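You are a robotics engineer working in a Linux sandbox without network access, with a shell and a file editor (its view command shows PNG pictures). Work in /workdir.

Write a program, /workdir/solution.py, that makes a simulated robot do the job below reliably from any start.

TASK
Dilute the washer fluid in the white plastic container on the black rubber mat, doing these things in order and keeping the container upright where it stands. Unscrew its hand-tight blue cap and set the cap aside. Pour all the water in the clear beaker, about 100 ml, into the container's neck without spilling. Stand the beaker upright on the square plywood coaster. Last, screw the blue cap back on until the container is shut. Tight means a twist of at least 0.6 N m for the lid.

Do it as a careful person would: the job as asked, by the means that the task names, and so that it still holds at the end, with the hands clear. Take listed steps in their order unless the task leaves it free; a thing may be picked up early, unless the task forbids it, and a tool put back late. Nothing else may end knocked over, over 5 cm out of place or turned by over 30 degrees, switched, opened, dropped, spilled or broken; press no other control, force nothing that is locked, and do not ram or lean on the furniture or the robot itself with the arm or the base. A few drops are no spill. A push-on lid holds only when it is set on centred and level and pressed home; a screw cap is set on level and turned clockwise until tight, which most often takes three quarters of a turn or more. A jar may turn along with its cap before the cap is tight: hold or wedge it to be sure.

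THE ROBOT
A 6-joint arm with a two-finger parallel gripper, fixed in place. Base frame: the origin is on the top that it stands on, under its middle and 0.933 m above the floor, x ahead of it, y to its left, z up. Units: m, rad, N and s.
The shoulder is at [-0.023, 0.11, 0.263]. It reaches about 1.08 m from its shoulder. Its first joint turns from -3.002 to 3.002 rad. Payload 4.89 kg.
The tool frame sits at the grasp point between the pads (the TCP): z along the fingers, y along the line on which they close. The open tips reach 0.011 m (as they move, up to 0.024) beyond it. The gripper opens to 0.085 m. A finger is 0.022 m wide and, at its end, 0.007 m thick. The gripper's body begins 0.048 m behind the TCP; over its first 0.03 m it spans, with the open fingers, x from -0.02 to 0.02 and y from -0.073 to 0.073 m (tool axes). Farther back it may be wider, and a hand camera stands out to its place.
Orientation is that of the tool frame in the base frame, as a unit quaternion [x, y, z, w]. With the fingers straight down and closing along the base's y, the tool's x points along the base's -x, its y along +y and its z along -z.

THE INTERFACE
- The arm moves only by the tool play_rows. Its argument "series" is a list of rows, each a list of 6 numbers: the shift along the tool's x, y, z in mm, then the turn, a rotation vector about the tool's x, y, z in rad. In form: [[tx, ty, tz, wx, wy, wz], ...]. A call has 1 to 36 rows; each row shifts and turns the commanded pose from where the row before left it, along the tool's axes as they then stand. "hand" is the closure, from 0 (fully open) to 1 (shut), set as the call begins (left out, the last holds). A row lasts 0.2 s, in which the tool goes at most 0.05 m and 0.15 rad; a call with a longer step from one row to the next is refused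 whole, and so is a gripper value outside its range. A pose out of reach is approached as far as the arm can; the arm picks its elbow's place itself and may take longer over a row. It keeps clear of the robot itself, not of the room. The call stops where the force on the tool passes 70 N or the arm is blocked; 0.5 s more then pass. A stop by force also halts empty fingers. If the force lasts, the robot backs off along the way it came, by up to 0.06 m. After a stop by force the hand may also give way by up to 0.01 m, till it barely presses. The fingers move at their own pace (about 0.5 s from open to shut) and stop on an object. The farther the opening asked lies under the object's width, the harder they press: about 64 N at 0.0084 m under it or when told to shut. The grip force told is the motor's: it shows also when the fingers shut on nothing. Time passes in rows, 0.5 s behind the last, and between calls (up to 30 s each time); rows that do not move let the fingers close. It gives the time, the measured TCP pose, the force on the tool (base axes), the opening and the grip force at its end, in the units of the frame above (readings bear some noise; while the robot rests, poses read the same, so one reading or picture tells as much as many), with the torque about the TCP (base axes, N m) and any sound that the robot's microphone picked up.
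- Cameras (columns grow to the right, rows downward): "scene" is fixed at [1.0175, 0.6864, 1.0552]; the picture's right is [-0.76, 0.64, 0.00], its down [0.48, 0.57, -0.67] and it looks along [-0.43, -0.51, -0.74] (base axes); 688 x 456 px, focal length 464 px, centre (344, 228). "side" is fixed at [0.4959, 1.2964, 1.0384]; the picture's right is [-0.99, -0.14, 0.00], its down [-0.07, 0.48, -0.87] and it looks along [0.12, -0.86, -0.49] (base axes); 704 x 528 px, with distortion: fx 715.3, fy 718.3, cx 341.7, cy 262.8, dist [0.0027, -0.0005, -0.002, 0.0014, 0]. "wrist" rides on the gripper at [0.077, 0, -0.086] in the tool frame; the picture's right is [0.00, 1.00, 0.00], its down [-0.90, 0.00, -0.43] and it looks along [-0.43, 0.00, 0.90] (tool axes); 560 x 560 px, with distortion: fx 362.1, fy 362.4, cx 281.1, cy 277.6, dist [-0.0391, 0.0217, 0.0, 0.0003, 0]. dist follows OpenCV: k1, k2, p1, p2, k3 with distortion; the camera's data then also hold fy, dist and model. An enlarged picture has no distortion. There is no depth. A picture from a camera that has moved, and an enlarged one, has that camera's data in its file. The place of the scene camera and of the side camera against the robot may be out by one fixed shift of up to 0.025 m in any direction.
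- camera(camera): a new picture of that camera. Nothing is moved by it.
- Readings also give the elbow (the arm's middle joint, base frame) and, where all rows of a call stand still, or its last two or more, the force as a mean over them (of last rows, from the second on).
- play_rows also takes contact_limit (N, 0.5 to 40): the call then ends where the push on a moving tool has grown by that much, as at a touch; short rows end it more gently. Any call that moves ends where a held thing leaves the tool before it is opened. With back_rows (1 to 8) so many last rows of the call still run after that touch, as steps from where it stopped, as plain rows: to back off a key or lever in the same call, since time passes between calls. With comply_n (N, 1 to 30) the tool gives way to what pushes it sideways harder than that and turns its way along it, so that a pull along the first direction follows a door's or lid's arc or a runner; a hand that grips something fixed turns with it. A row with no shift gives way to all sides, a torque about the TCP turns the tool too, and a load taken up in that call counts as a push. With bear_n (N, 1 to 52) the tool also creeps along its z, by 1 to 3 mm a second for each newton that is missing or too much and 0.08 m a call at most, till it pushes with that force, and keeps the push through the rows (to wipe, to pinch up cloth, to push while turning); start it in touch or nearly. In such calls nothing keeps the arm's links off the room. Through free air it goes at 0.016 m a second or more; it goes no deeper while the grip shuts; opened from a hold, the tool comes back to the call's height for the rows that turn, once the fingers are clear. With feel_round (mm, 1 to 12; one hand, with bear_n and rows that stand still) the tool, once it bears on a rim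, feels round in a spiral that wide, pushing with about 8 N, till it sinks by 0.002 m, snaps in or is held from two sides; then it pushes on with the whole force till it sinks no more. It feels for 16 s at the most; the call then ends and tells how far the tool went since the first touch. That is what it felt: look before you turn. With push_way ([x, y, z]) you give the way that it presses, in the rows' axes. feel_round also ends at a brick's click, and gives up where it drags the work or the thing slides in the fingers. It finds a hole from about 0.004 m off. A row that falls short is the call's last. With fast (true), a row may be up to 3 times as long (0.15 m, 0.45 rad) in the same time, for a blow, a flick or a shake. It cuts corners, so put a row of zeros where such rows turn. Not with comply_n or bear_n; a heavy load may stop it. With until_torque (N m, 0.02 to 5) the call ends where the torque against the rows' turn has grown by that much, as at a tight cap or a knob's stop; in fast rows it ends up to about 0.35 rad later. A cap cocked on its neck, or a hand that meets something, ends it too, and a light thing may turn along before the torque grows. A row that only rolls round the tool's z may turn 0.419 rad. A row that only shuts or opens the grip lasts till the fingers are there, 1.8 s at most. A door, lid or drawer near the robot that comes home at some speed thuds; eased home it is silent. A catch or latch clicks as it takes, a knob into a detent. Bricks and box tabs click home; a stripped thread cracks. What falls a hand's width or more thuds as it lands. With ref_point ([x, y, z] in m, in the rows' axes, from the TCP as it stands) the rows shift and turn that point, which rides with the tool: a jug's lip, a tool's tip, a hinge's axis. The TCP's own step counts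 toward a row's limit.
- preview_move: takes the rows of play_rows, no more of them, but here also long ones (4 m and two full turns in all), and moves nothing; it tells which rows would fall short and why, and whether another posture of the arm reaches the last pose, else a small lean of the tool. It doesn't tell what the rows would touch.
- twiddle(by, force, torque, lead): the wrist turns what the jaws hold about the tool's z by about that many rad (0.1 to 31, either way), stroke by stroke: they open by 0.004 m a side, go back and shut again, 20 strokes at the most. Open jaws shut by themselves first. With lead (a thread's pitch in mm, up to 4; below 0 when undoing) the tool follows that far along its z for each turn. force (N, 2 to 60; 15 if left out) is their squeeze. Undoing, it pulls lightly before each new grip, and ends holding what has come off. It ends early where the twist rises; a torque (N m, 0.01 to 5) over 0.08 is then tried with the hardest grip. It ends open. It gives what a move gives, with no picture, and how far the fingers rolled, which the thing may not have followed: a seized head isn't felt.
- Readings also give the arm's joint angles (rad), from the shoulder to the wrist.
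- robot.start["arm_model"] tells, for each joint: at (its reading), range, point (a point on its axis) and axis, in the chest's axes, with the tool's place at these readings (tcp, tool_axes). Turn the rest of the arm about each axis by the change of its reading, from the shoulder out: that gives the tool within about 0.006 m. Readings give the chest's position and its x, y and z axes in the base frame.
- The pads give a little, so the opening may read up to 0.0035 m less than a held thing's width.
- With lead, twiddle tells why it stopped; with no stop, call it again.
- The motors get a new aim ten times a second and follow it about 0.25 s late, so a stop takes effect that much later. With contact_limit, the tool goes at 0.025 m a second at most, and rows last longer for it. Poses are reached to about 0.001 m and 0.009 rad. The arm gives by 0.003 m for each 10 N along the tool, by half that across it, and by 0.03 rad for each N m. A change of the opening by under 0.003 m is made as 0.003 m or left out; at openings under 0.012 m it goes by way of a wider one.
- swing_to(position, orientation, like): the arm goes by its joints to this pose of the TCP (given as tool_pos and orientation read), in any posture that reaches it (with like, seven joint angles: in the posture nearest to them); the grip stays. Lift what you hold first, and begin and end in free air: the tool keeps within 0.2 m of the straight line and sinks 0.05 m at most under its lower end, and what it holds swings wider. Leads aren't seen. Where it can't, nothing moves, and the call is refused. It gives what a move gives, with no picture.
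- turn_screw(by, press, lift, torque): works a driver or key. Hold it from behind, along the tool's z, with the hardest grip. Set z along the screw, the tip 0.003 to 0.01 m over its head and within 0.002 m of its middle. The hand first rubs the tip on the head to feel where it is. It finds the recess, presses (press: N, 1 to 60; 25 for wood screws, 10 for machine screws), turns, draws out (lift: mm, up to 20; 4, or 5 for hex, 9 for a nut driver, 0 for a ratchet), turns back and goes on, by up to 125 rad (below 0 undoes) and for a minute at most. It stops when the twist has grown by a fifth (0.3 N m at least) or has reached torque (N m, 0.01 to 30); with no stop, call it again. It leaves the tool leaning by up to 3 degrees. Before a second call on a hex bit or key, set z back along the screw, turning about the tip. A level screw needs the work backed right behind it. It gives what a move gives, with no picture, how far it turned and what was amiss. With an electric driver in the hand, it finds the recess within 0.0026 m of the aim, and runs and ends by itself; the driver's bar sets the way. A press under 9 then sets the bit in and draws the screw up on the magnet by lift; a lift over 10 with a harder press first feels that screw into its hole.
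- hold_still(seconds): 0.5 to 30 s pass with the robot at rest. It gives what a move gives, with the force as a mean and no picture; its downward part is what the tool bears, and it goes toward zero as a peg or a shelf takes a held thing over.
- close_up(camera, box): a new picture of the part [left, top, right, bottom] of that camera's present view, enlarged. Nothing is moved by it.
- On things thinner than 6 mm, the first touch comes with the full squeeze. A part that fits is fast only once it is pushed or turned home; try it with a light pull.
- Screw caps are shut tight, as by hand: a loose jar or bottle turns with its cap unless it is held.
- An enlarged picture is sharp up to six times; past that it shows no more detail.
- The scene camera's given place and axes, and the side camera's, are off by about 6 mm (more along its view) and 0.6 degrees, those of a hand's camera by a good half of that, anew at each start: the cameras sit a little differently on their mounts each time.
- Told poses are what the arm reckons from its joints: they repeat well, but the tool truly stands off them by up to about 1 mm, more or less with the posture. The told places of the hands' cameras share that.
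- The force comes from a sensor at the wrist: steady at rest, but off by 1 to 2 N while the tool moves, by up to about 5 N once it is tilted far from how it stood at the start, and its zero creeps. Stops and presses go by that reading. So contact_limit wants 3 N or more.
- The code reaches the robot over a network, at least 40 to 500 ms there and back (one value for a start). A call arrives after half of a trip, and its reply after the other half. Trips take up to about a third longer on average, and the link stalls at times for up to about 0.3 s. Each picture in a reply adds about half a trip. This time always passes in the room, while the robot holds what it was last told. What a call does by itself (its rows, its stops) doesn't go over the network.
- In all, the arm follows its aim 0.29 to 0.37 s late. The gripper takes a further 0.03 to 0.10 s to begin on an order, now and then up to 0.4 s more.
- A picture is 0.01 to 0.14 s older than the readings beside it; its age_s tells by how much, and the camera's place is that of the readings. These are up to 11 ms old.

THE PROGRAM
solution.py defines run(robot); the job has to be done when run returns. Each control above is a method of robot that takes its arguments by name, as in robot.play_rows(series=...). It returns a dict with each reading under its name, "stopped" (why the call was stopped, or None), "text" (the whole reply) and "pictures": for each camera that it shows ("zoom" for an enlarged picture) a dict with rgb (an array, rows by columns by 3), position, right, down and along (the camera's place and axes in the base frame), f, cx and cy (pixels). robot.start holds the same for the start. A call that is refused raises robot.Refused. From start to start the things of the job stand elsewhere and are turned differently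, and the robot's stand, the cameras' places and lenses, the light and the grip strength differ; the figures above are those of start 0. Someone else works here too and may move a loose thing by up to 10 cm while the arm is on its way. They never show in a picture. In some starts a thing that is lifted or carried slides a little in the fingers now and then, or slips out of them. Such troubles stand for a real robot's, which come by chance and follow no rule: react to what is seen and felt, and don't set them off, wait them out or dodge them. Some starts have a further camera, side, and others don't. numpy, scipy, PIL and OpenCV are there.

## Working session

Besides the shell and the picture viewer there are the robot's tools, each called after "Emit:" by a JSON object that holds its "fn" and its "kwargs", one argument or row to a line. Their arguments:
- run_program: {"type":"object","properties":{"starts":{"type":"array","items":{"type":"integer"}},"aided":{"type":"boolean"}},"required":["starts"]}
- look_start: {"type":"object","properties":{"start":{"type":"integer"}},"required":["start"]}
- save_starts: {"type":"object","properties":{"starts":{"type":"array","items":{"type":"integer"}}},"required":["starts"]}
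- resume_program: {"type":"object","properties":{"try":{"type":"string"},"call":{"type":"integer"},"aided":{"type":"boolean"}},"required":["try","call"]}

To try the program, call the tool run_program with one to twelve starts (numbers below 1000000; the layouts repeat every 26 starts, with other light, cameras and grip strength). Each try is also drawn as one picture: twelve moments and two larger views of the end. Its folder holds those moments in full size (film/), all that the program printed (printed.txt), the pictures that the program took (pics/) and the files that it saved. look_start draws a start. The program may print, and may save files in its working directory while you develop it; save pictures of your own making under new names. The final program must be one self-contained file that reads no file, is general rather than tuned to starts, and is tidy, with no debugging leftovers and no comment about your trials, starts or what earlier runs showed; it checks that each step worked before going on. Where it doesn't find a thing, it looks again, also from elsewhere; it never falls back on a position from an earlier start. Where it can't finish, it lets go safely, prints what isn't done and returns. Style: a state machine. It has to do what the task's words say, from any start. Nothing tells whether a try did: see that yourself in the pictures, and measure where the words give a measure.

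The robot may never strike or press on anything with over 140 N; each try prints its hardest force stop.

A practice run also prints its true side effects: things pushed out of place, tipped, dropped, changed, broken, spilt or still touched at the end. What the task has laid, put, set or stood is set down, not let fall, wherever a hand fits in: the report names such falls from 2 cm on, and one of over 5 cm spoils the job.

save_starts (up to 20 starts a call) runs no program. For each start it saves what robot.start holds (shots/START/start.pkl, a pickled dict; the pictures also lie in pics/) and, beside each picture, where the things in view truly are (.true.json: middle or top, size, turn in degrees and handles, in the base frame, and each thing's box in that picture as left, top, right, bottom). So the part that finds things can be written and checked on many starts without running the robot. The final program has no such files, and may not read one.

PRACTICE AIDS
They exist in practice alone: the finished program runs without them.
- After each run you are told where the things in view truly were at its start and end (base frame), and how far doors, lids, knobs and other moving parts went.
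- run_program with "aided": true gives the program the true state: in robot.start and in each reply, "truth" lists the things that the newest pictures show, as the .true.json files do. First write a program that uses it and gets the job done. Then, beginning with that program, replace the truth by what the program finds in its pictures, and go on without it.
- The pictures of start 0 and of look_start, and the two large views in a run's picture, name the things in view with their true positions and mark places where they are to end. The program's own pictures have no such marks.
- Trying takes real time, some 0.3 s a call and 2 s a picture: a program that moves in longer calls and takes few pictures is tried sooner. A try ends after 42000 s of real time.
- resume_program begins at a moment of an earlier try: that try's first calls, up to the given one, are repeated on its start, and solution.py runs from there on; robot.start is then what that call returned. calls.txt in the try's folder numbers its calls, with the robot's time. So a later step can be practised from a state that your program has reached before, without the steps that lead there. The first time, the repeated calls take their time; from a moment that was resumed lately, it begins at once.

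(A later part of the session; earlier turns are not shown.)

```bash
cd /workdir; cat runs/024_start22/log.txt | cut -c1-220
```

```text
  #0 start t=0 [0.0456, -0.4724, 0.5105] F [0.0, 0.0, 0.0] M [0.0, 0.0, 0.0] w 0.0852 g 0.1 
SURVEY
    @ MAT Mat(middle=array([ 0.5153, -0.6776,  0.016 ]), back=np.float64(4.7129879748255465)) 2.1s
CALIBRATE
  #1 play_rows t=6 [0.1957, -0.5881, 0.5366] F [-0.1, -0.2, 0.2] M [0.02, 0.03, 0.02] w 0.0852 g 0.0 
    @ CAP n=1 0.72 err [0.2 1.9] yaw -73 0.3s
  #4 play_rows t=12 [0.2882, -0.4497, 0.4375] F [0.6, -0.1, 0.2] M [0.02, 0.08, -0.02] w 0.0852 g 0.1 
  #7 play_rows t=17 [0.3433, -0.5188, 0.4373] F [0.2, -0.9, -0.1] M [0.11, 0.07, 0.0] w 0.0852 g 0.0 
  #10 play_rows t=22 [0.6232, -0.5175, 0.4371] F [0.1, -1.0, 0.6] M [0.15, 0.05, 0.02] w 0.0852 g 0.1 
    @ MAT Mat(middle=array([ 0.5174, -0.6762,  0.016 ]), back=np.float64(4.713276186662824)) 0.7s
  #13 play_rows t=28 [0.3249, -0.5782, 0.5167] F [0.2, -0.1, 0.2] M [0.03, 0.04, 0.01] w 0.0852 g 0.0 
  #16 play_rows t=34 [0.4257, -0.6269, 0.5645] F [0.2, -0.5, -0.3] M [0.07, 0.05, -0.02] w 0.0852 g 0.0 
  #19 play_rows t=42 [0.244, -0.7121, 0.3541] F [0.0, 0.0, 0.2] M [0.01, 0.02, 0.01] w 0.0852 g 0.1 
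  #22 play_rows t=49 [0.2431, -0.7121, 0.3532] F [0.3, -0.4, 0.5] M [0.05, 0.05, 0.03] w 0.0852 g 0.0 
  #25 play_rows t=55 [0.2432, -0.7119, 0.3534] F [0.1, -0.2, 0.4] M [0.03, 0.02, 0.01] w 0.0852 g 0.1 
    @ MOUNT (6, np.float64(0.3648408112334455), np.float64(0.15991530406989732)) (array([-1.2,  0.9, -0.8,  4.2,  2.8,  1.1]), 'err [0.6 0.6] yaw -73') 0.7s
    @ MAT Mat(middle=array([ 0.5232, -0.675 ,  0.016 ]), back=np.float64(4.720540376981004)) 0.6s
FIND_THINGS
    @ BEAKER n=3 1.05 err [-0.1 -0.9] yaw 1 6.6s
    @ COASTER n=3 2.49 err [1.  0.7] yaw -0 5.0s
  #28 play_rows t=74 [0.4244, -0.6662, 0.2484] F [-0.9, -0.5, 0.6] M [0.06, -0.12, -0.02] w 0.0852 g 0.0 
    @ BEAKER n=1 0.55 err [-0.8 -1.3] yaw 0 1.4s
  #31 play_rows t=80 [0.4818, -0.7425, 0.2665] F [-0.6, -0.6, 0.4] M [0.1, -0.05, 0.03] w 0.0852 g 0.0 
    @ COASTER n=1 0.98 err [-0.   0.4] yaw -0 1.4s
UNSCREW
  #34 play_rows t=87 [0.2436, -0.7133, 0.3562] F [-0.1, -0.6, 0.2] M [0.11, 0.0, 0.0] w 0.0852 g 0.0 
    @ CAP n=1 0.77 err [0.7 0.4] yaw -73 0.2s
  #37 play_rows{'contact_limit': 6} t=92 [0.2438, -0.7135, 0.3059] F [-0.1, -0.5, 0.7] M [0.07, 0.0, 0.03] w 0.0852 g 0.1 
  #39 play_rows{'hand': 1.0} t=96 [0.2429, -0.714, 0.307] F [-3.1, -3.9, 2.3] M [0.11, -0.04, 0.01] w 0.0471 g 60.3 mean force: [-2.33, -2.66, 1.96]
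  #40 play_rows{'bear_n': 22} t=102 [0.2427, -0.7142, 0.3073] F [-4.2, 3.2, 21.6] M [0.33, -0.09, -0.08] w 0.0471 g 60.3 
  #41 play_rows{'bear_n': 2, 'until_torque': 0.5} t=106 [0.2426, -0.7142, 0.3078] F [0.1, -3.9, 3.9] M [0.13, 0.01, -0.04] w 0.0471 g 60.9 
  #42 play_rows{'bear_n': 2, 'until_torque': 0.5} t=110 [0.2427, -0.7145, 0.3083] F [0.3, -4.0, 2.0] M [0.11, 0.01, -0.05] w 0.0471 g 60.6 
  #43 play_rows{'bear_n': 2, 'until_torque': 0.5} t=114 [0.2431, -0.7147, 0.3084] F [-0.2, -0.6, 0.8] M [0.06, -0.03, -0.05] w 0.0471 g 60.9 
  #44 play_rows{'bear_n': 2, 'until_torque': 0.5} t=116 [0.2432, -0.7147, 0.3085] F [0.1, -0.4, 2.9] M [0.11, -0.01, -0.06] w 0.0471 g 61.1 
  #45 play_rows t=117 [0.2432, -0.7147, 0.3085] F [-0.1, -0.6, -2.6] M [0.08, 0.01, -0.03] w 0.0471 g 60.7 mean force: [-0.09, -0.75, -2.03]
  #46 play_rows t=119 [0.2432, -0.7147, 0.3085] F [-0.4, -0.4, -5.6] M [0.07, -0.03, -0.03] w 0.0471 g 60.5 mean force: [-0.2, -0.5, -5.34]
  #47 play_rows t=121 [0.2432, -0.7147, 0.3085] F [-0.4, 0.0, -0.3] M [0.05, -0.03, -0.03] w 0.0471 g 60.5 mean force: [-0.22, 0.1, -0.89]
  #48 play_rows{'hand': 0.224} t=122 [0.2431, -0.7146, 0.3075] F [-0.5, -0.3, 0.3] M [0.03, -0.06, 0.01] w 0.066 g 0.0 mean force: [-0.22, -0.24, 0.14]
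  #49 play_rows t=126 [0.2429, -0.7147, 0.3088] F [-0.2, -0.7, -0.2] M [0.11, -0.01, 0.01] w 0.066 g 0.0 
  #51 play_rows{'hand': 1.0} t=129 [0.2432, -0.7146, 0.3091] F [-0.1, 0.0, 2.4] M [0.05, -0.02, -0.01] w 0.0477 g 60.4 mean force: [-0.08, -0.24, 1.66]
  #52 play_rows{'bear_n': 2, 'until_torque': 0.5} t=133 [0.2433, -0.7144, 0.3096] F [-0.4, -0.5, 0.8] M [0.06, -0.08, -0.05] w 0.0477 g 60.9 
  #53 play_rows{'bear_n': 2, 'until_torque': 0.5} t=137 [0.2433, -0.7142, 0.3101] F [0.1, -0.5, 0.7] M [0.08, -0.05, -0.04] w 0.0477 g 60.6 
  #54 play_rows{'bear_n': 2, 'until_torque': 0.5} t=141 [0.2429, -0.7144, 0.3101] F [0.1, 0.4, 2.5] M [0.04, 0.03, -0.02] w 0.0477 g 60.3 
  #55 play_rows{'bear_n': 2, 'until_torque': 0.5} t=144 [0.2427, -0.7144, 0.3102] F [-0.2, -0.1, 2.5] M [0.01, 0.01, -0.01] w 0.0477 g 60.9 
  #56 play_rows t=146 [0.2427, -0.7144, 0.3112] F [-0.3, -0.4, -0.2] M [0.06, -0.02, 0.01] w 0.0477 g 60.7 mean force: [-0.07, -0.42, -0.22]
  #57 play_rows t=148 [0.2429, -0.7145, 0.3122] F [0.2, -0.3, 0.1] M [0.05, 0.04, 0.0] w 0.0477 g 60.9 mean force: [0.04, -0.32, -0.1]
  #58 play_rows t=149 [0.2428, -0.7142, 0.3141] F [-0.1, -0.2, -0.2] M [0.04, -0.01, 0.0] w 0.0477 g 60.8 mean force: [0.02, -0.16, -0.21]
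  #59 play_rows t=151 [0.2427, -0.7143, 0.3151] F [-0.5, -0.3, -0.3] M [0.04, -0.06, -0.01] w 0.0477 g 60.6 mean force: [-0.17, -0.24, -0.34]
  #60 play_rows t=153 [0.2427, -0.7143, 0.317] F [0.0, -0.3, -0.2] M [0.05, 0.02, -0.01] w 0.0477 g 60.8 mean force: [-0.09, -0.27, -0.36]
SET_CAP_ASIDE
  #61 play_rows t=156 [0.2428, -0.714, 0.3671] F [-0.3, -0.4, -0.6] M [0.07, -0.02, 0.01] w 0.0477 g 60.6 
  #62 play_rows t=161 [0.8082, -0.5318, 0.0929] F [0.1, -0.8, 0.4] M [0.12, 0.01, 0.01] w 0.0477 g 60.2 
  #64 play_rows{'contact_limit': 4} t=168 [0.8083, -0.5322, 0.0427] F [0.1, -0.3, 1.0] M [-0.01, 0.01, 0.01] w 0.0477 g 60.0 stopped in row 22: the force on the tool changed by as much as was asked; the commanded pose no
  #65 play_rows t=169 [0.8083, -0.5322, 0.0426] F [-2.1, 1.6, 4.4] M [-0.02, 0.0, 0.01] w 0.0477 g 61.0 
    @ TOUCH 1.7 0.0s
  #67 play_rows{'hand': 0.224} t=172 [0.8083, -0.5322, 0.0426] F [-0.1, -0.2, 0.7] M [0.03, 0.02, 0.01] w 0.0663 g 0.1 mean force: [-0.05, -0.2, 0.51]
  #68 play_rows t=175 [0.8081, -0.5319, 0.0909] F [-0.2, -0.6, -0.2] M [0.1, -0.01, -0.02] w 0.0663 g 0.1 
  #69 play_rows{'hand': 0.0} t=176 [0.8081, -0.5319, 0.0907] F [-0.2, -0.8, -0.2] M [0.11, -0.02, -0.01] w 0.0852 g 0.1 mean force: [-0.19, -0.61, -0.27]
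    @ CAP n=1 0.80 err [0.4 0.7] yaw -116 0.1s
TAKE_BEAKER
  #72 play_rows t=182 [0.5664, -0.6139, 0.2014] F [0.1, 0.7, -0.2] M [-0.08, 0.02, 0.06] w 0.0852 g 0.1 
    @ BEAKER n=1 0.58 err [-0.6 -1.4] yaw -1 1.3s
  #75 play_rows t=189 [0.4864, -0.6803, 0.2482] F [-0.3, 0.4, 0.1] M [-0.05, -0.04, -0.02] w 0.0852 g 0.1 
    @ BEAKER n=2 0.90 err [-0.6 -1.4] yaw 0 2.3s
    @ PLAN pitch 70 spout 2 side 2 fall 0.011 az 200 0.4s
  #78 play_rows t=199 [0.4857, -0.6513, 0.1989] F [-0.4, -0.4, 0.7] M [0.04, -0.06, -0.01] w 0.0852 g 0.0 
  #79 play_rows t=204 [0.4694, -0.5807, 0.1498] F [-0.8, -0.7, 0.2] M [0.12, -0.11, 0.0] w 0.0852 g 0.1 
    @ BEAKER n=1 0.64 err [-0.5 -2.1] yaw 7 0.9s
  #82 play_rows{'contact_limit': 5} t=211 [0.4794, -0.557, 0.0786] F [-0.5, -0.5, 0.9] M [0.06, -0.04, 0.01] w 0.0852 g 0.1 
  #83 play_rows{'hand': 1.0} t=213 [0.4792, -0.5573, 0.0788] F [-0.9, -0.9, 0.0] M [0.12, -0.11, 0.0] w 0.072 g 60.2 mean force: [-0.6, -0.53, 0.57]
  #84 play_rows t=216 [0.479, -0.557, 0.1289] F [-0.6, -0.2, -2.4] M [0.07, -0.1, -0.03] w 0.072 g 60.7 
    @ INHAND 0.78 x [-1.1 -0.2 -1.2  2. ] err [0.7 0.1 0.5] tilt 2/0 0.7s
POUR
  #87 play_rows t=223 [0.4884, -0.5875, 0.2232] F [-0.3, -1.7, -2.0] M [0.26, -0.01, 0.06] w 0.0717 g 59.1 
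  #88 play_rows t=228 [0.3145, -0.7292, 0.4191] F [0.7, -0.8, -2.6] M [0.09, 0.14, -0.04] w 0.0717 g 58.8 
    @ NECK n=1 0.76 err [0.6 0.2] yaw -73 0.2s
    @ INHAND 0.89 x [-2.6  0.4  0.2 -2. ] err [ 2.7 -0.5 -0.4] tilt 1/1 0.7s
    @ PLAN pitch 70 spout 2 side 2 fall 0.011 az 200 0.1s
  #93 play_rows t=238 [0.287, -0.6976, 0.3861] F [0.7, -0.1, -1.7] M [0.02, 0.09, 0.0] w 0.0717 g 57.6 
  #95 play_rows t=244 [0.297, -0.6937, 0.3327] F [-0.5, -1.2, -1.8] M [0.17, 0.0, 0.06] w 0.0717 g 58.1 
    @ INHAND 0.95 x [-3.7 -0.8  0.  -3.3] err [ 3.7  0.9 -0.6] tilt 47/47 0.8s
  #98 play_rows t=249 [0.2952, -0.6959, 0.3257] F [-0.7, -0.9, -1.8] M [0.13, 0.0, 0.03] w 0.0717 g 57.3 
  #99 play_rows t=257 [0.2709, -0.7054, 0.354] F [0.4, -1.4, -3.7] M [0.25, -0.26, 0.17] w 0.0717 g 57.4 
  #100 hold_still{'seconds': 2.0} t=260 [0.271, -0.7054, 0.3536] F [0.3, -1.2, -3.3] M [0.24, -0.22, 0.14] w 0.0717 g 57.6 mean force: [0.31, -1.17, -3.39]
  #101 play_rows t=266 [0.2854, -0.6996, 0.3873] F [0.3, 0.2, -1.1] M [-0.02, 0.07, 0.03] w 0.0717 g 57.1 
  #102 hold_still{'seconds': 2.0} t=269 [0.2854, -0.6997, 0.3869] F [0.5, 0.7, -1.4] M [-0.09, 0.1, 0.05] w 0.0711 g 56.2 mean force: [0.41, 0.39, -1.2]
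    @ WEIGHT [-0.27  0.56  0.49] 1.0s
  #103 play_rows t=274 [0.2972, -0.6944, 0.3327] F [-0.7, -1.0, -0.6] M [0.16, -0.03, 0.04] w 0.0711 g 56.3 
    @ INHAND 0.94 x [-2.8 -1.  -0.3 -2.8] err [ 3.   0.3 -0.3] tilt 47/47 0.7s
  #106 play_rows t=278 [0.2953, -0.6959, 0.3272] F [-0.5, -1.4, -1.2] M [0.21, -0.03, 0.08] w 0.0711 g 56.0 
  #107 play_rows t=287 [0.2716, -0.706, 0.3535] F [0.1, -0.9, -3.6] M [0.25, -0.27, 0.07] w 0.0711 g 55.6 
  #108 hold_still{'seconds': 2.0} t=289 [0.2717, -0.706, 0.3536] F [-0.1, -1.2, -3.7] M [0.27, -0.28, 0.12] w 0.0711 g 55.9 mean force: [-0.08, -1.13, -3.59]
  #109 play_rows t=296 [0.2865, -0.6991, 0.3865] F [0.4, 0.0, -1.2] M [0.0, 0.08, 0.02] w 0.0711 g 55.0 
  #110 hold_still{'seconds': 2.0} t=298 [0.2864, -0.6991, 0.387] F [0.2, 0.1, -1.0] M [-0.01, 0.05, 0.04] w 0.0711 g 55.2 mean force: [0.36, 0.02, -1.1]
    @ WEIGHT [-0.32  0.19  0.59] 0.9s
STAND_BEAKER
  #111 play_rows t=303 [0.523, -0.577, 0.2833] F [0.1, -0.1, -1.0] M [0.0, 0.05, 0.02] w 0.0711 g 54.5 
    @ COASTER n=1 0.87 err [ 0.3 -0.2] yaw 0 1.0s
    @ INHAND 0.95 x [-3.2 -0.1 -0.2 -2.8] err [ 3.3  0.2 -1.1] tilt 0/1 0.8s
  #116 play_rows t=312 [0.5808, -0.6875, 0.1373] F [0.6, 0.3, -0.9] M [-0.05, 0.11, 0.02] w 0.0708 g 54.6 
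    @ COASTER n=1 0.82 err [1.2 1.8] yaw 1 0.9s
    @ INHAND 0.92 x [-3.7 -0.4  0.1 -2.8] err [ 3.9 -0.4 -1.4] tilt 1/0 0.7s
  #122 play_rows{'contact_limit': 4} t=323 [0.5805, -0.6885, 0.088] F [0.6, 0.3, 0.9] M [-0.01, 0.05, 0.02] w 0.0708 g 54.5 stopped in row 21: the force on the tool changed by as much as was asked; the commanded pose now
  #123 play_rows t=324 [0.5806, -0.6885, 0.088] F [0.2, 0.8, 2.6] M [-0.11, 0.1, 0.01] w 0.0708 g 54.2 
    @ TOUCH 1.4 0.0s
  #125 play_rows{'hand': 0.0} t=328 [0.5804, -0.6881, 0.0865] F [0.6, -0.1, -0.3] M [-0.01, 0.13, 0.0] w 0.0852 g 0.1 mean force: [0.15, 0.64, 1.81]
  #126 play_rows t=330 [0.6015, -0.6717, 0.1562] F [0.3, 0.0, -0.5] M [-0.03, 0.07, 0.0] w 0.0852 g 0.0 
CHECK_BEAKER
  #127 play_rows t=333 [0.606, -0.6834, 0.2426] F [0.7, 0.1, 0.0] M [-0.02, 0.12, -0.03] w 0.0852 g 0.1 
    @ BEAKER n=1 0.49 err [1.9 1.7] yaw -27 0.9s
    @ COASTER n=1 0.87 err [0.8 0.2] yaw -0 0.8s
FETCH_CAP
  #130 play_rows t=339 [0.7253, -0.6126, 0.2147] F [-0.8, -1.4, -0.1] M [0.21, -0.1, 0.03] w 0.0852 g 0.0 
    @ CAP n=1 0.72 err [0.2 0.2] yaw -116 0.2s
FETCH_CAP: there is no free way for the arm
RECOVER
  #133 hold_still{'seconds': 1.0} t=343 [0.7252, -0.6127, 0.2147] F [-0.9, -1.1, -0.1] M [0.17, -0.11, 0.01] w 0.0852 g 0.2 mean force: [-0.87, -1.08, -0.11]
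  #134 play_rows{'hand': 0.0} t=344 [0.7252, -0.6127, 0.2147] F [-0.9, -1.0, 0.0] M [0.15, -0.11, 0.0] w 0.0852 g 0.1 mean force: [-0.84, -1.11, -0.11]
  #135 play_rows{'contact_limit': 10} t=348 [0.7032, -0.6251, 0.285] F [-0.4, -0.7, -0.4] M [0.14, -0.05, 0.0] w 0.0852 g 0.1 
  #136 play_rows{'hand': 0.0} t=350 [0.7033, -0.625, 0.2849] F [-0.4, -0.6, -0.3] M [0.11, -0.05, 0.0] w 0.0852 g 0.0 mean force: [-0.43, -0.87, -0.33]
FIND_CAP
  #137 play_rows t=355 [0.3099, -0.7544, 0.3892] F [0.2, 0.6, -0.1] M [-0.09, 0.06, 0.05] w 0.0852 g 0.2 
    @ CAP n=1 0.20 None 0.2s
    @ NECK n=1 0.64 err [0.5 0.5] yaw -73 0.2s
  #140 play_rows t=362 [0.7282, -0.6121, 0.2153] F [-1.1, -1.0, 0.3] M [0.12, -0.13, -0.01] w 0.0852 g 0.1 
    @ CAP n=1 0.73 err [0.  0.4] yaw -116 0.2s
FETCH_CAP
  #143 play_rows t=366 [0.7278, -0.6123, 0.2151] F [-1.1, -1.4, 0.4] M [0.18, -0.13, 0.01] w 0.0852 g 0.0 
    @ CAP n=1 0.73 err [0.  0.4] yaw -116 0.2s
FETCH_CAP: there is no free way for the arm
RECOVER
  #146 hold_still{'seconds': 1.0} t=369 [0.7278, -0.6123, 0.2151] F [-1.4, -1.0, 0.4] M [0.13, -0.16, -0.01] w 0.0852 g 0.1 mean force: [-1.24, -0.99, 0.28]
  #147 play_rows{'hand': 0.0} t=370 [0.7278, -0.6123, 0.2151] F [-1.3, -0.8, 0.2] M [0.12, -0.15, -0.02] w 0.0852 g 0.0 mean force: [-1.24, -1.0, 0.29]
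  #148 play_rows{'contact_limit': 10} t=375 [0.7055, -0.6251, 0.2853] F [-0.6, -1.3, -1.0] M [0.22, -0.12, 0.02] w 0.0852 g 0.2 
  #149 play_rows{'hand': 0.0} t=376 [0.7056, -0.625, 0.2853] F [-0.4, -1.2, -0.8] M [0.2, -0.09, 0.02] w 0.0852 g 0.0 mean force: [-0.5, -1.06, -0.66]
FIND_CAP
  #150 play_rows t=381 [0.3101, -0.7545, 0.389] F [0.6, 0.7, -0.3] M [-0.09, 0.11, 0.07] w 0.0852 g 0.1 
    @ CAP n=1 0.20 None 0.2s
    @ NECK n=1 0.64 err [0.5 0.4] yaw -73 0.2s
  #153 play_rows t=388 [0.7281, -0.6122, 0.2153] F [-0.9, -1.0, 0.2] M [0.14, -0.1, 0.02] w 0.0852 g 0.1 
    @ CAP n=1 0.73 err [0.2 0.4] yaw -116 0.2s
FETCH_CAP
  #156 play_rows t=392 [0.7279, -0.6122, 0.215] F [-0.6, -1.1, 0.2] M [0.15, -0.07, 0.02] w 0.0852 g 0.2 
    @ CAP n=1 0.74 err [0.1 0.4] yaw -116 0.3s
FETCH_CAP: there is no free way for the arm
RECOVER
  #159 hold_still{'seconds': 1.0} t=396 [0.7279, -0.6122, 0.215] F [-0.7, -1.0, 0.1] M [0.13, -0.09, 0.02] w 0.0852 g 0.0 mean force: [-0.71, -1.02, 0.06]
  #160 play_rows{'hand': 0.0} t=397 [0.728, -0.6122, 0.215] F [-0.6, -1.0, 0.0] M [0.13, -0.08, 0.02] w 0.0852 g 0.0 mean force: [-0.72, -1.04, 0.07]
  #161 play_rows{'contact_limit': 10} t=401 [0.7056, -0.6252, 0.2854] F [-0.2, -1.0, -0.5] M [0.18, -0.03, 0.01] w 0.0852 g 0.1 
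  #162 play_rows{'hand': 0.0} t=402 [0.7057, -0.6251, 0.2852] F [-0.2, -0.9, -0.6] M [0.17, -0.04, 0.01] w 0.0852 g 0.0 mean force: [-0.08, -0.92, -0.42]
FIND_CAP
  #163 play_rows t=407 [0.3097, -0.7551, 0.388] F [0.9, 0.0, 0.0] M [0.0, 0.15, 0.0] w 0.0852 g 0.1 
    @ CAP n=1 0.20 None 0.2s
    @ NECK n=1 0.64 err [0.5 0.6] yaw -73 0.2s
  #166 play_rows t=414 [0.7283, -0.6113, 0.2146] F [-0.3, -1.1, 0.3] M [0.14, -0.02, 0.03] w 0.0852 g 0.0 
    @ CAP n=1 0.73 err [0.1 0.3] yaw -116 0.2s
FETCH_CAP
  #169 play_rows t=418 [0.7282, -0.6129, 0.2149] F [-0.6, -1.0, 0.2] M [0.13, -0.05, 0.02] w 0.0852 g 0.0 
    @ CAP n=1 0.72 err [0.2 0.3] yaw -116 0.2s
FETCH_CAP: there is no free way for the arm
RECOVER
  #172 hold_still{'seconds': 1.0} t=422 [0.7282, -0.6128, 0.2149] F [-0.4, -1.0, 0.8] M [0.11, -0.01, 0.03] w 0.0852 g 0.1 mean force: [-0.56, -1.13, 0.35]
  #173 play_rows{'hand': 0.0} t=423 [0.7282, -0.6128, 0.2149] F [-0.6, -1.0, 0.3] M [0.12, -0.06, 0.03] w 0.0852 g 0.0 mean force: [-0.57, -1.1, 0.37]
  #174 play_rows{'contact_limit': 10} t=427 [0.7054, -0.6254, 0.2852] F [-0.1, -1.0, -0.2] M [0.16, 0.0, 0.03] w 0.0852 g 0.0 
  #175 play_rows{'hand': 0.0} t=428 [0.7055, -0.6253, 0.2853] F [-0.5, -0.9, -0.4] M [0.14, -0.07, 0.01] w 0.0852 g 0.1 mean force: [-0.27, -0.83, -0.25]
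FIND_CAP
  #176 play_rows t=433 [0.3096, -0.7548, 0.3888] F [1.0, 0.3, 0.1] M [-0.03, 0.14, 0.03] w 0.0852 g 0.1 
    @ CAP n=1 0.20 None 0.2s
    @ NECK n=1 0.64 err [0.6 0.5] yaw -73 0.1s
  #179 play_rows t=440 [0.7278, -0.6123, 0.2156] F [-0.6, -1.1, 0.3] M [0.15, -0.05, 0.03] w 0.0852 g 0.1 
    @ CAP n=1 0.72 err [-0.3  0.3] yaw -116 0.2s
FETCH_CAP
  #182 play_rows t=444 [0.7278, -0.6123, 0.2154] F [-0.3, -1.2, -0.1] M [0.17, -0.03, 0.04] w 0.0852 g 0.0 
    @ CAP n=1 0.73 err [-0.3  0.2] yaw -116 0.1s
FETCH_CAP: there is no free way for the arm
RECOVER
  #185 hold_still{'seconds': 1.0} t=448 [0.7278, -0.6123, 0.2153] F [-0.7, -1.2, -0.2] M [0.16, -0.08, 0.02] w 0.0852 g 0.0 mean force: [-0.58, -1.09, -0.03]
  #186 play_rows{'hand': 0.0} t=449 [0.7278, -0.6123, 0.2153] F [-0.4, -1.2, -0.2] M [0.17, -0.05, 0.04] w 0.0852 g 0.2 mean force: [-0.57, -1.07, -0.06]
  #187 play_rows{'contact_limit': 10} t=453 [0.7052, -0.625, 0.285] F [-0.2, -1.2, -0.4] M [0.19, -0.04, 0.02] w 0.0852 g 0.1 
  #188 play_rows{'hand': 0.0} t=454 [0.7053, -0.6249, 0.285] F [-0.4, -1.2, -0.2] M [0.19, -0.05, 0.02] w 0.0852 g 0.1 mean force: [-0.2, -1.11, -0.27]
FIND_CAP
  #189 play_rows t=459 [0.3101, -0.7551, 0.389] F [0.7, 0.1, -0.3] M [-0.03, 0.12, 0.01] w 0.0852 g 0.1 
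    @ CAP n=1 0.20 None 0.2s
    @ NECK n=1 0.64 err [0.3 0.4] yaw -73 0.2s
  #192 play_rows t=466 [0.7274, -0.6126, 0.2148] F [-0.6, -1.2, -0.2] M [0.18, -0.08, 0.03] w 0.0852 g 0.1 
    @ CAP n=1 0.73 err [0.1 0.3] yaw -116 0.2s
FETCH_CAP
  #195 play_rows t=470 [0.7274, -0.6126, 0.2148] F [-0.7, -1.0, -0.2] M [0.16, -0.11, 0.02] w 0.0852 g 0.0 
    @ CAP n=1 0.72 err [0.1 0.4] yaw -116 0.2s
FETCH_CAP: there is no free way for the arm
RECOVER
  #198 hold_still{'seconds': 1.0} t=474 [0.7275, -0.6126, 0.2148] F [-0.8, -1.3, -0.3] M [0.2, -0.13, 0.03] w 0.0852 g 0.1 mean force: [-0.66, -1.19, -0.18]
  #199 play_rows{'hand': 0.0} t=475 [0.7275, -0.6126, 0.2148] F [-0.5, -1.1, -0.3] M [0.18, -0.07, 0.04] w 0.0852 g 0.1 mean force: [-0.7, -1.19, -0.16]
  #200 play_rows{'contact_limit': 10} t=479 [0.7055, -0.6251, 0.285] F [-0.2, -0.9, -0.5] M [0.14, -0.04, 0.02] w 0.0852 g 0.0 
  #201 play_rows{'hand': 0.0} t=480 [0.7056, -0.625, 0.2849] F [-0.4, -0.8, -0.2] M [0.15, -0.06, 0.01] w 0.0852 g 0.0 mean force: [-0.25, -0.82, -0.22]
FIND_CAP
  #202 play_rows t=485 [0.3097, -0.755, 0.3877] F [0.3, 0.5, 0.1] M [-0.07, 0.05, 0.04] w 0.0852 g 0.0 
    @ CAP n=1 0.20 None 0.1s
    @ NECK n=1 0.64 err [0.8 0.7] yaw -73 0.1s
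  #205 play_rows t=492 [0.728, -0.6118, 0.215] F [-0.8, -0.9, -0.1] M [0.14, -0.1, 0.01] w 0.0852 g 0.0 
    @ CAP n=1 0.73 err [-0.1  0.4] yaw -116 0.2s
FETCH_CAP
  #208 play_rows t=496 [0.7278, -0.6119, 0.215] F [-0.8, -0.9, -0.1] M [0.13, -0.11, 0.01] w 0.0852 g 0.0 
    @ CAP n=1 0.73 err [0.  0.4] yaw -116 0.2s
FETCH_CAP: there is no free way for the arm
RECOVER
  #211 hold_still{'seconds': 1.0} t=500 [0.7278, -0.6119, 0.215] F [-0.9, -0.8, -0.2] M [0.13, -0.12, 0.0] w 0.0852 g 0.0 mean force: [-0.79, -0.89, -0.21]
  #212 play_rows{'hand': 0.0} t=501 [0.7278, -0.6119, 0.215] F [-0.8, -0.8, -0.4] M [0.12, -0.11, 0.01] w 0.0852 g 0.1 mean force: [-0.81, -0.9, -0.25]
  #213 play_rows{'contact_limit': 10} t=505 [0.7054, -0.6254, 0.2855] F [-0.2, -0.6, -0.7] M [0.11, -0.04, -0.01] w 0.0852 g 0.1 
  #214 play_rows{'hand': 0.0} t=506 [0.7055, -0.6253, 0.2854] F [-0.3, -0.7, -0.4] M [0.14, -0.04, 0.0] w 0.0852 g 0.1 mean force: [-0.44, -0.58, -0.48]
FIND_CAP
  #215 play_rows t=511 [0.3092, -0.7548, 0.3883] F [0.9, 0.3, -0.4] M [-0.04, 0.15, 0.03] w 0.0852 g 0.0 
    @ CAP n=1 0.20 None 0.2s
    @ NECK n=1 0.63 err [0.3 0.5] yaw -73 0.2s
  #218 play_rows t=519 [0.7288, -0.6124, 0.2147] F [-0.4, -1.1, 0.1] M [0.15, -0.06, 0.03] w 0.0852 g 0.1 
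    @ CAP n=1 0.73 err [0.2 0.3] yaw -116 0.2s
FETCH_CAP
  #221 play_rows t=522 [0.7285, -0.6126, 0.2149] F [-0.4, -1.5, 0.4] M [0.2, -0.02, 0.04] w 0.0852 g 0.0 
    @ CAP n=1 0.72 err [0.1 0.6] yaw -116 0.2s
FETCH_CAP: there is no free way for the arm
RECOVER
  #224 hold_still{'seconds': 1.0} t=526 [0.7285, -0.6126, 0.2148] F [-0.4, -1.2, 0.5] M [0.14, -0.02, 0.02] w 0.0852 g 0.2 mean force: [-0.47, -1.26, 0.37]
  #225 play_rows{'hand': 0.0} t=527 [0.7285, -0.6126, 0.2148] F [-0.3, -1.2, 0.5] M [0.16, -0.01, 0.03] w 0.0852 g 0.1 mean force: [-0.44, -1.26, 0.38]
  #226 play_rows{'contact_limit': 10} t=531 [0.7062, -0.6253, 0.2851] F [-0.3, -0.6, -0.4] M [0.12, -0.05, 0.0] w 0.0852 g 0.1 
  #227 play_rows{'hand': 0.0} t=532 [0.7063, -0.6252, 0.2853] F [-0.1, -0.3, -0.7] M [0.09, -0.03, -0.02] w 0.0852 g 0.1 mean force: [-0.38, -0.39, -0.48]
FIND_CAP
  #228 play_rows t=538 [0.309, -0.7539, 0.3889] F [0.6, 0.0, -0.1] M [0.0, 0.11, 0.01] w 0.0852 g 0.0 
    @ CAP n=1 0.20 None 0.2s
    @ NECK n=1 0.65 err [0.5 0.5] yaw -73 0.2s
  #231 play_rows t=545 [0.7283, -0.612, 0.2149] F [-0.3, -1.3, 0.3] M [0.18, -0.03, 0.05] w 0.0852 g 0.0 
    @ CAP n=1 0.72 err [0.1 0.2] yaw -116 0.3s
FETCH_CAP
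  #234 play_rows t=549 [0.728, -0.6122, 0.2149] F [-0.1, -1.4, 0.3] M [0.19, 0.0, 0.04] w 0.0852 g 0.1 
    @ CAP n=1 0.73 err [0.1 0.3] yaw -116 0.3s
FETCH_CAP: there is no free way for the arm
RECOVER
  #237 hold_still{'seconds': 1.0} t=552 [0.728, -0.6122, 0.2149] F [-0.3, -1.3, 0.4] M [0.17, -0.02, 0.03] w 0.0852 g 0.0 mean force: [-0.33, -1.25, 0.2]
  #238 play_rows{'hand': 0.0} t=554 [0.728, -0.6122, 0.2149] F [-0.4, -1.1, 0.3] M [0.15, -0.04, 0.02] w 0.0852 g 0.0 mean force: [-0.32, -1.25, 0.19]
  #239 play_rows{'contact_limit': 10} t=558 [0.7056, -0.6251, 0.2854] F [-0.2, -0.9, -0.5] M [0.16, -0.04, 0.0] w 0.0852 g 0.1 
  #240 play_rows{'hand': 0.0} t=559 [0.7057, -0.6251, 0.2852] F [-0.6, -1.1, -0.5] M [0.18, -0.09, 0.0] w 0.0852 g 0.0 mean force: [-0.36, -1.09, -0.61]
FIND_CAP
  #241 play_rows t=564 [0.3085, -0.7549, 0.3868] F [1.0, 0.3, -0.2] M [-0.04, 0.16, 0.02] w 0.0852 g 0.1 
    @ CAP n=1 0.20 None 0.2s
    @ NECK n=1 0.64 err [0.5 0.4] yaw -73 0.2s
  #244 play_rows t=571 [0.7287, -0.612, 0.2146] F [-0.3, -1.1, 0.1] M [0.14, -0.04, 0.04] w 0.0852 g 0.0 
    @ CAP n=1 0.73 err [-0.1  0.2] yaw -116 0.2s
FETCH_CAP
  #247 play_rows t=575 [0.7271, -0.6121, 0.215] F [-0.3, -0.7, -0.2] M [0.11, -0.04, 0.01] w 0.0852 g 0.0 
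    @ CAP n=1 0.73 err [-0.1  0.3] yaw -116 0.2s
FETCH_CAP: there is no free way for the arm
RECOVER
  #250 hold_still{'seconds': 1.0} t=579 [0.7271, -0.6121, 0.2149] F [-0.5, -0.9, -0.3] M [0.14, -0.07, 0.02] w 0.0852 g 0.1 mean force: [-0.58, -0.81, -0.18]
  #251 play_rows{'hand': 0.0} t=580 [0.7271, -0.6121, 0.2149] F [-0.3, -0.6, -0.3] M [0.1, -0.06, 0.01] w 0.0852 g 0.1 mean force: [-0.54, -0.78, -0.15]
  #252 play_rows{'contact_limit': 10} t=584 [0.7052, -0.6255, 0.2854] F [0.0, -0.7, -0.3] M [0.12, 0.0, 0.0] w 0.0852 g 0.0 
  #253 play_rows{'hand': 0.0} t=585 [0.7053, -0.6254, 0.2853] F [0.1, -0.9, -0.5] M [0.16, 0.0, 0.01] w 0.0852 g 0.0 mean force: [-0.1, -0.69, -0.32]
FIND_CAP
  #254 play_rows t=590 [0.3091, -0.7537, 0.3897] F [0.7, 0.2, -0.2] M [-0.04, 0.11, 0.01] w 0.0852 g 0.1 
    @ CAP n=1 0.20 None 0.2s
    @ NECK n=1 0.63 err [0.6 0.5] yaw -73 0.2s
  #257 play_rows t=597 [0.7281, -0.6124, 0.2144] F [-0.6, -1.3, 0.1] M [0.17, -0.09, 0.03] w 0.0852 g 0.0 
    @ CAP n=1 0.72 err [0.2 0.4] yaw -116 0.2s
GIVE_UP
  #260 hold_still{'seconds': 1.0} t=601 [0.7278, -0.6126, 0.2146] F [-0.3, -1.3, 0.0] M [0.17, -0.03, 0.03] w 0.0852 g 0.0 mean force: [-0.38, -1.35, 0.08]
  #261 play_rows{'hand': 0.0} t=602 [0.7279, -0.6125, 0.2146] F [-0.1, -1.5, 0.1] M [0.2, -0.01, 0.04] w 0.0852 g 0.0 mean force: [-0.37, -1.32, 0.05]
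  #262 play_rows{'contact_limit': 10} t=606 [0.7054, -0.625, 0.2848] F [-0.1, -1.0, -0.6] M [0.16, -0.03, 0.0] w 0.0852 g 0.0 
  #263 play_rows{'hand': 0.0} t=608 [0.7055, -0.6249, 0.2847] F [0.0, -1.0, -0.3] M [0.15, -0.01, 0.01] w 0.0852 g 0.1 mean force: [0.08, -0.89, -0.29]
Not done: screwing the cap tight.
```

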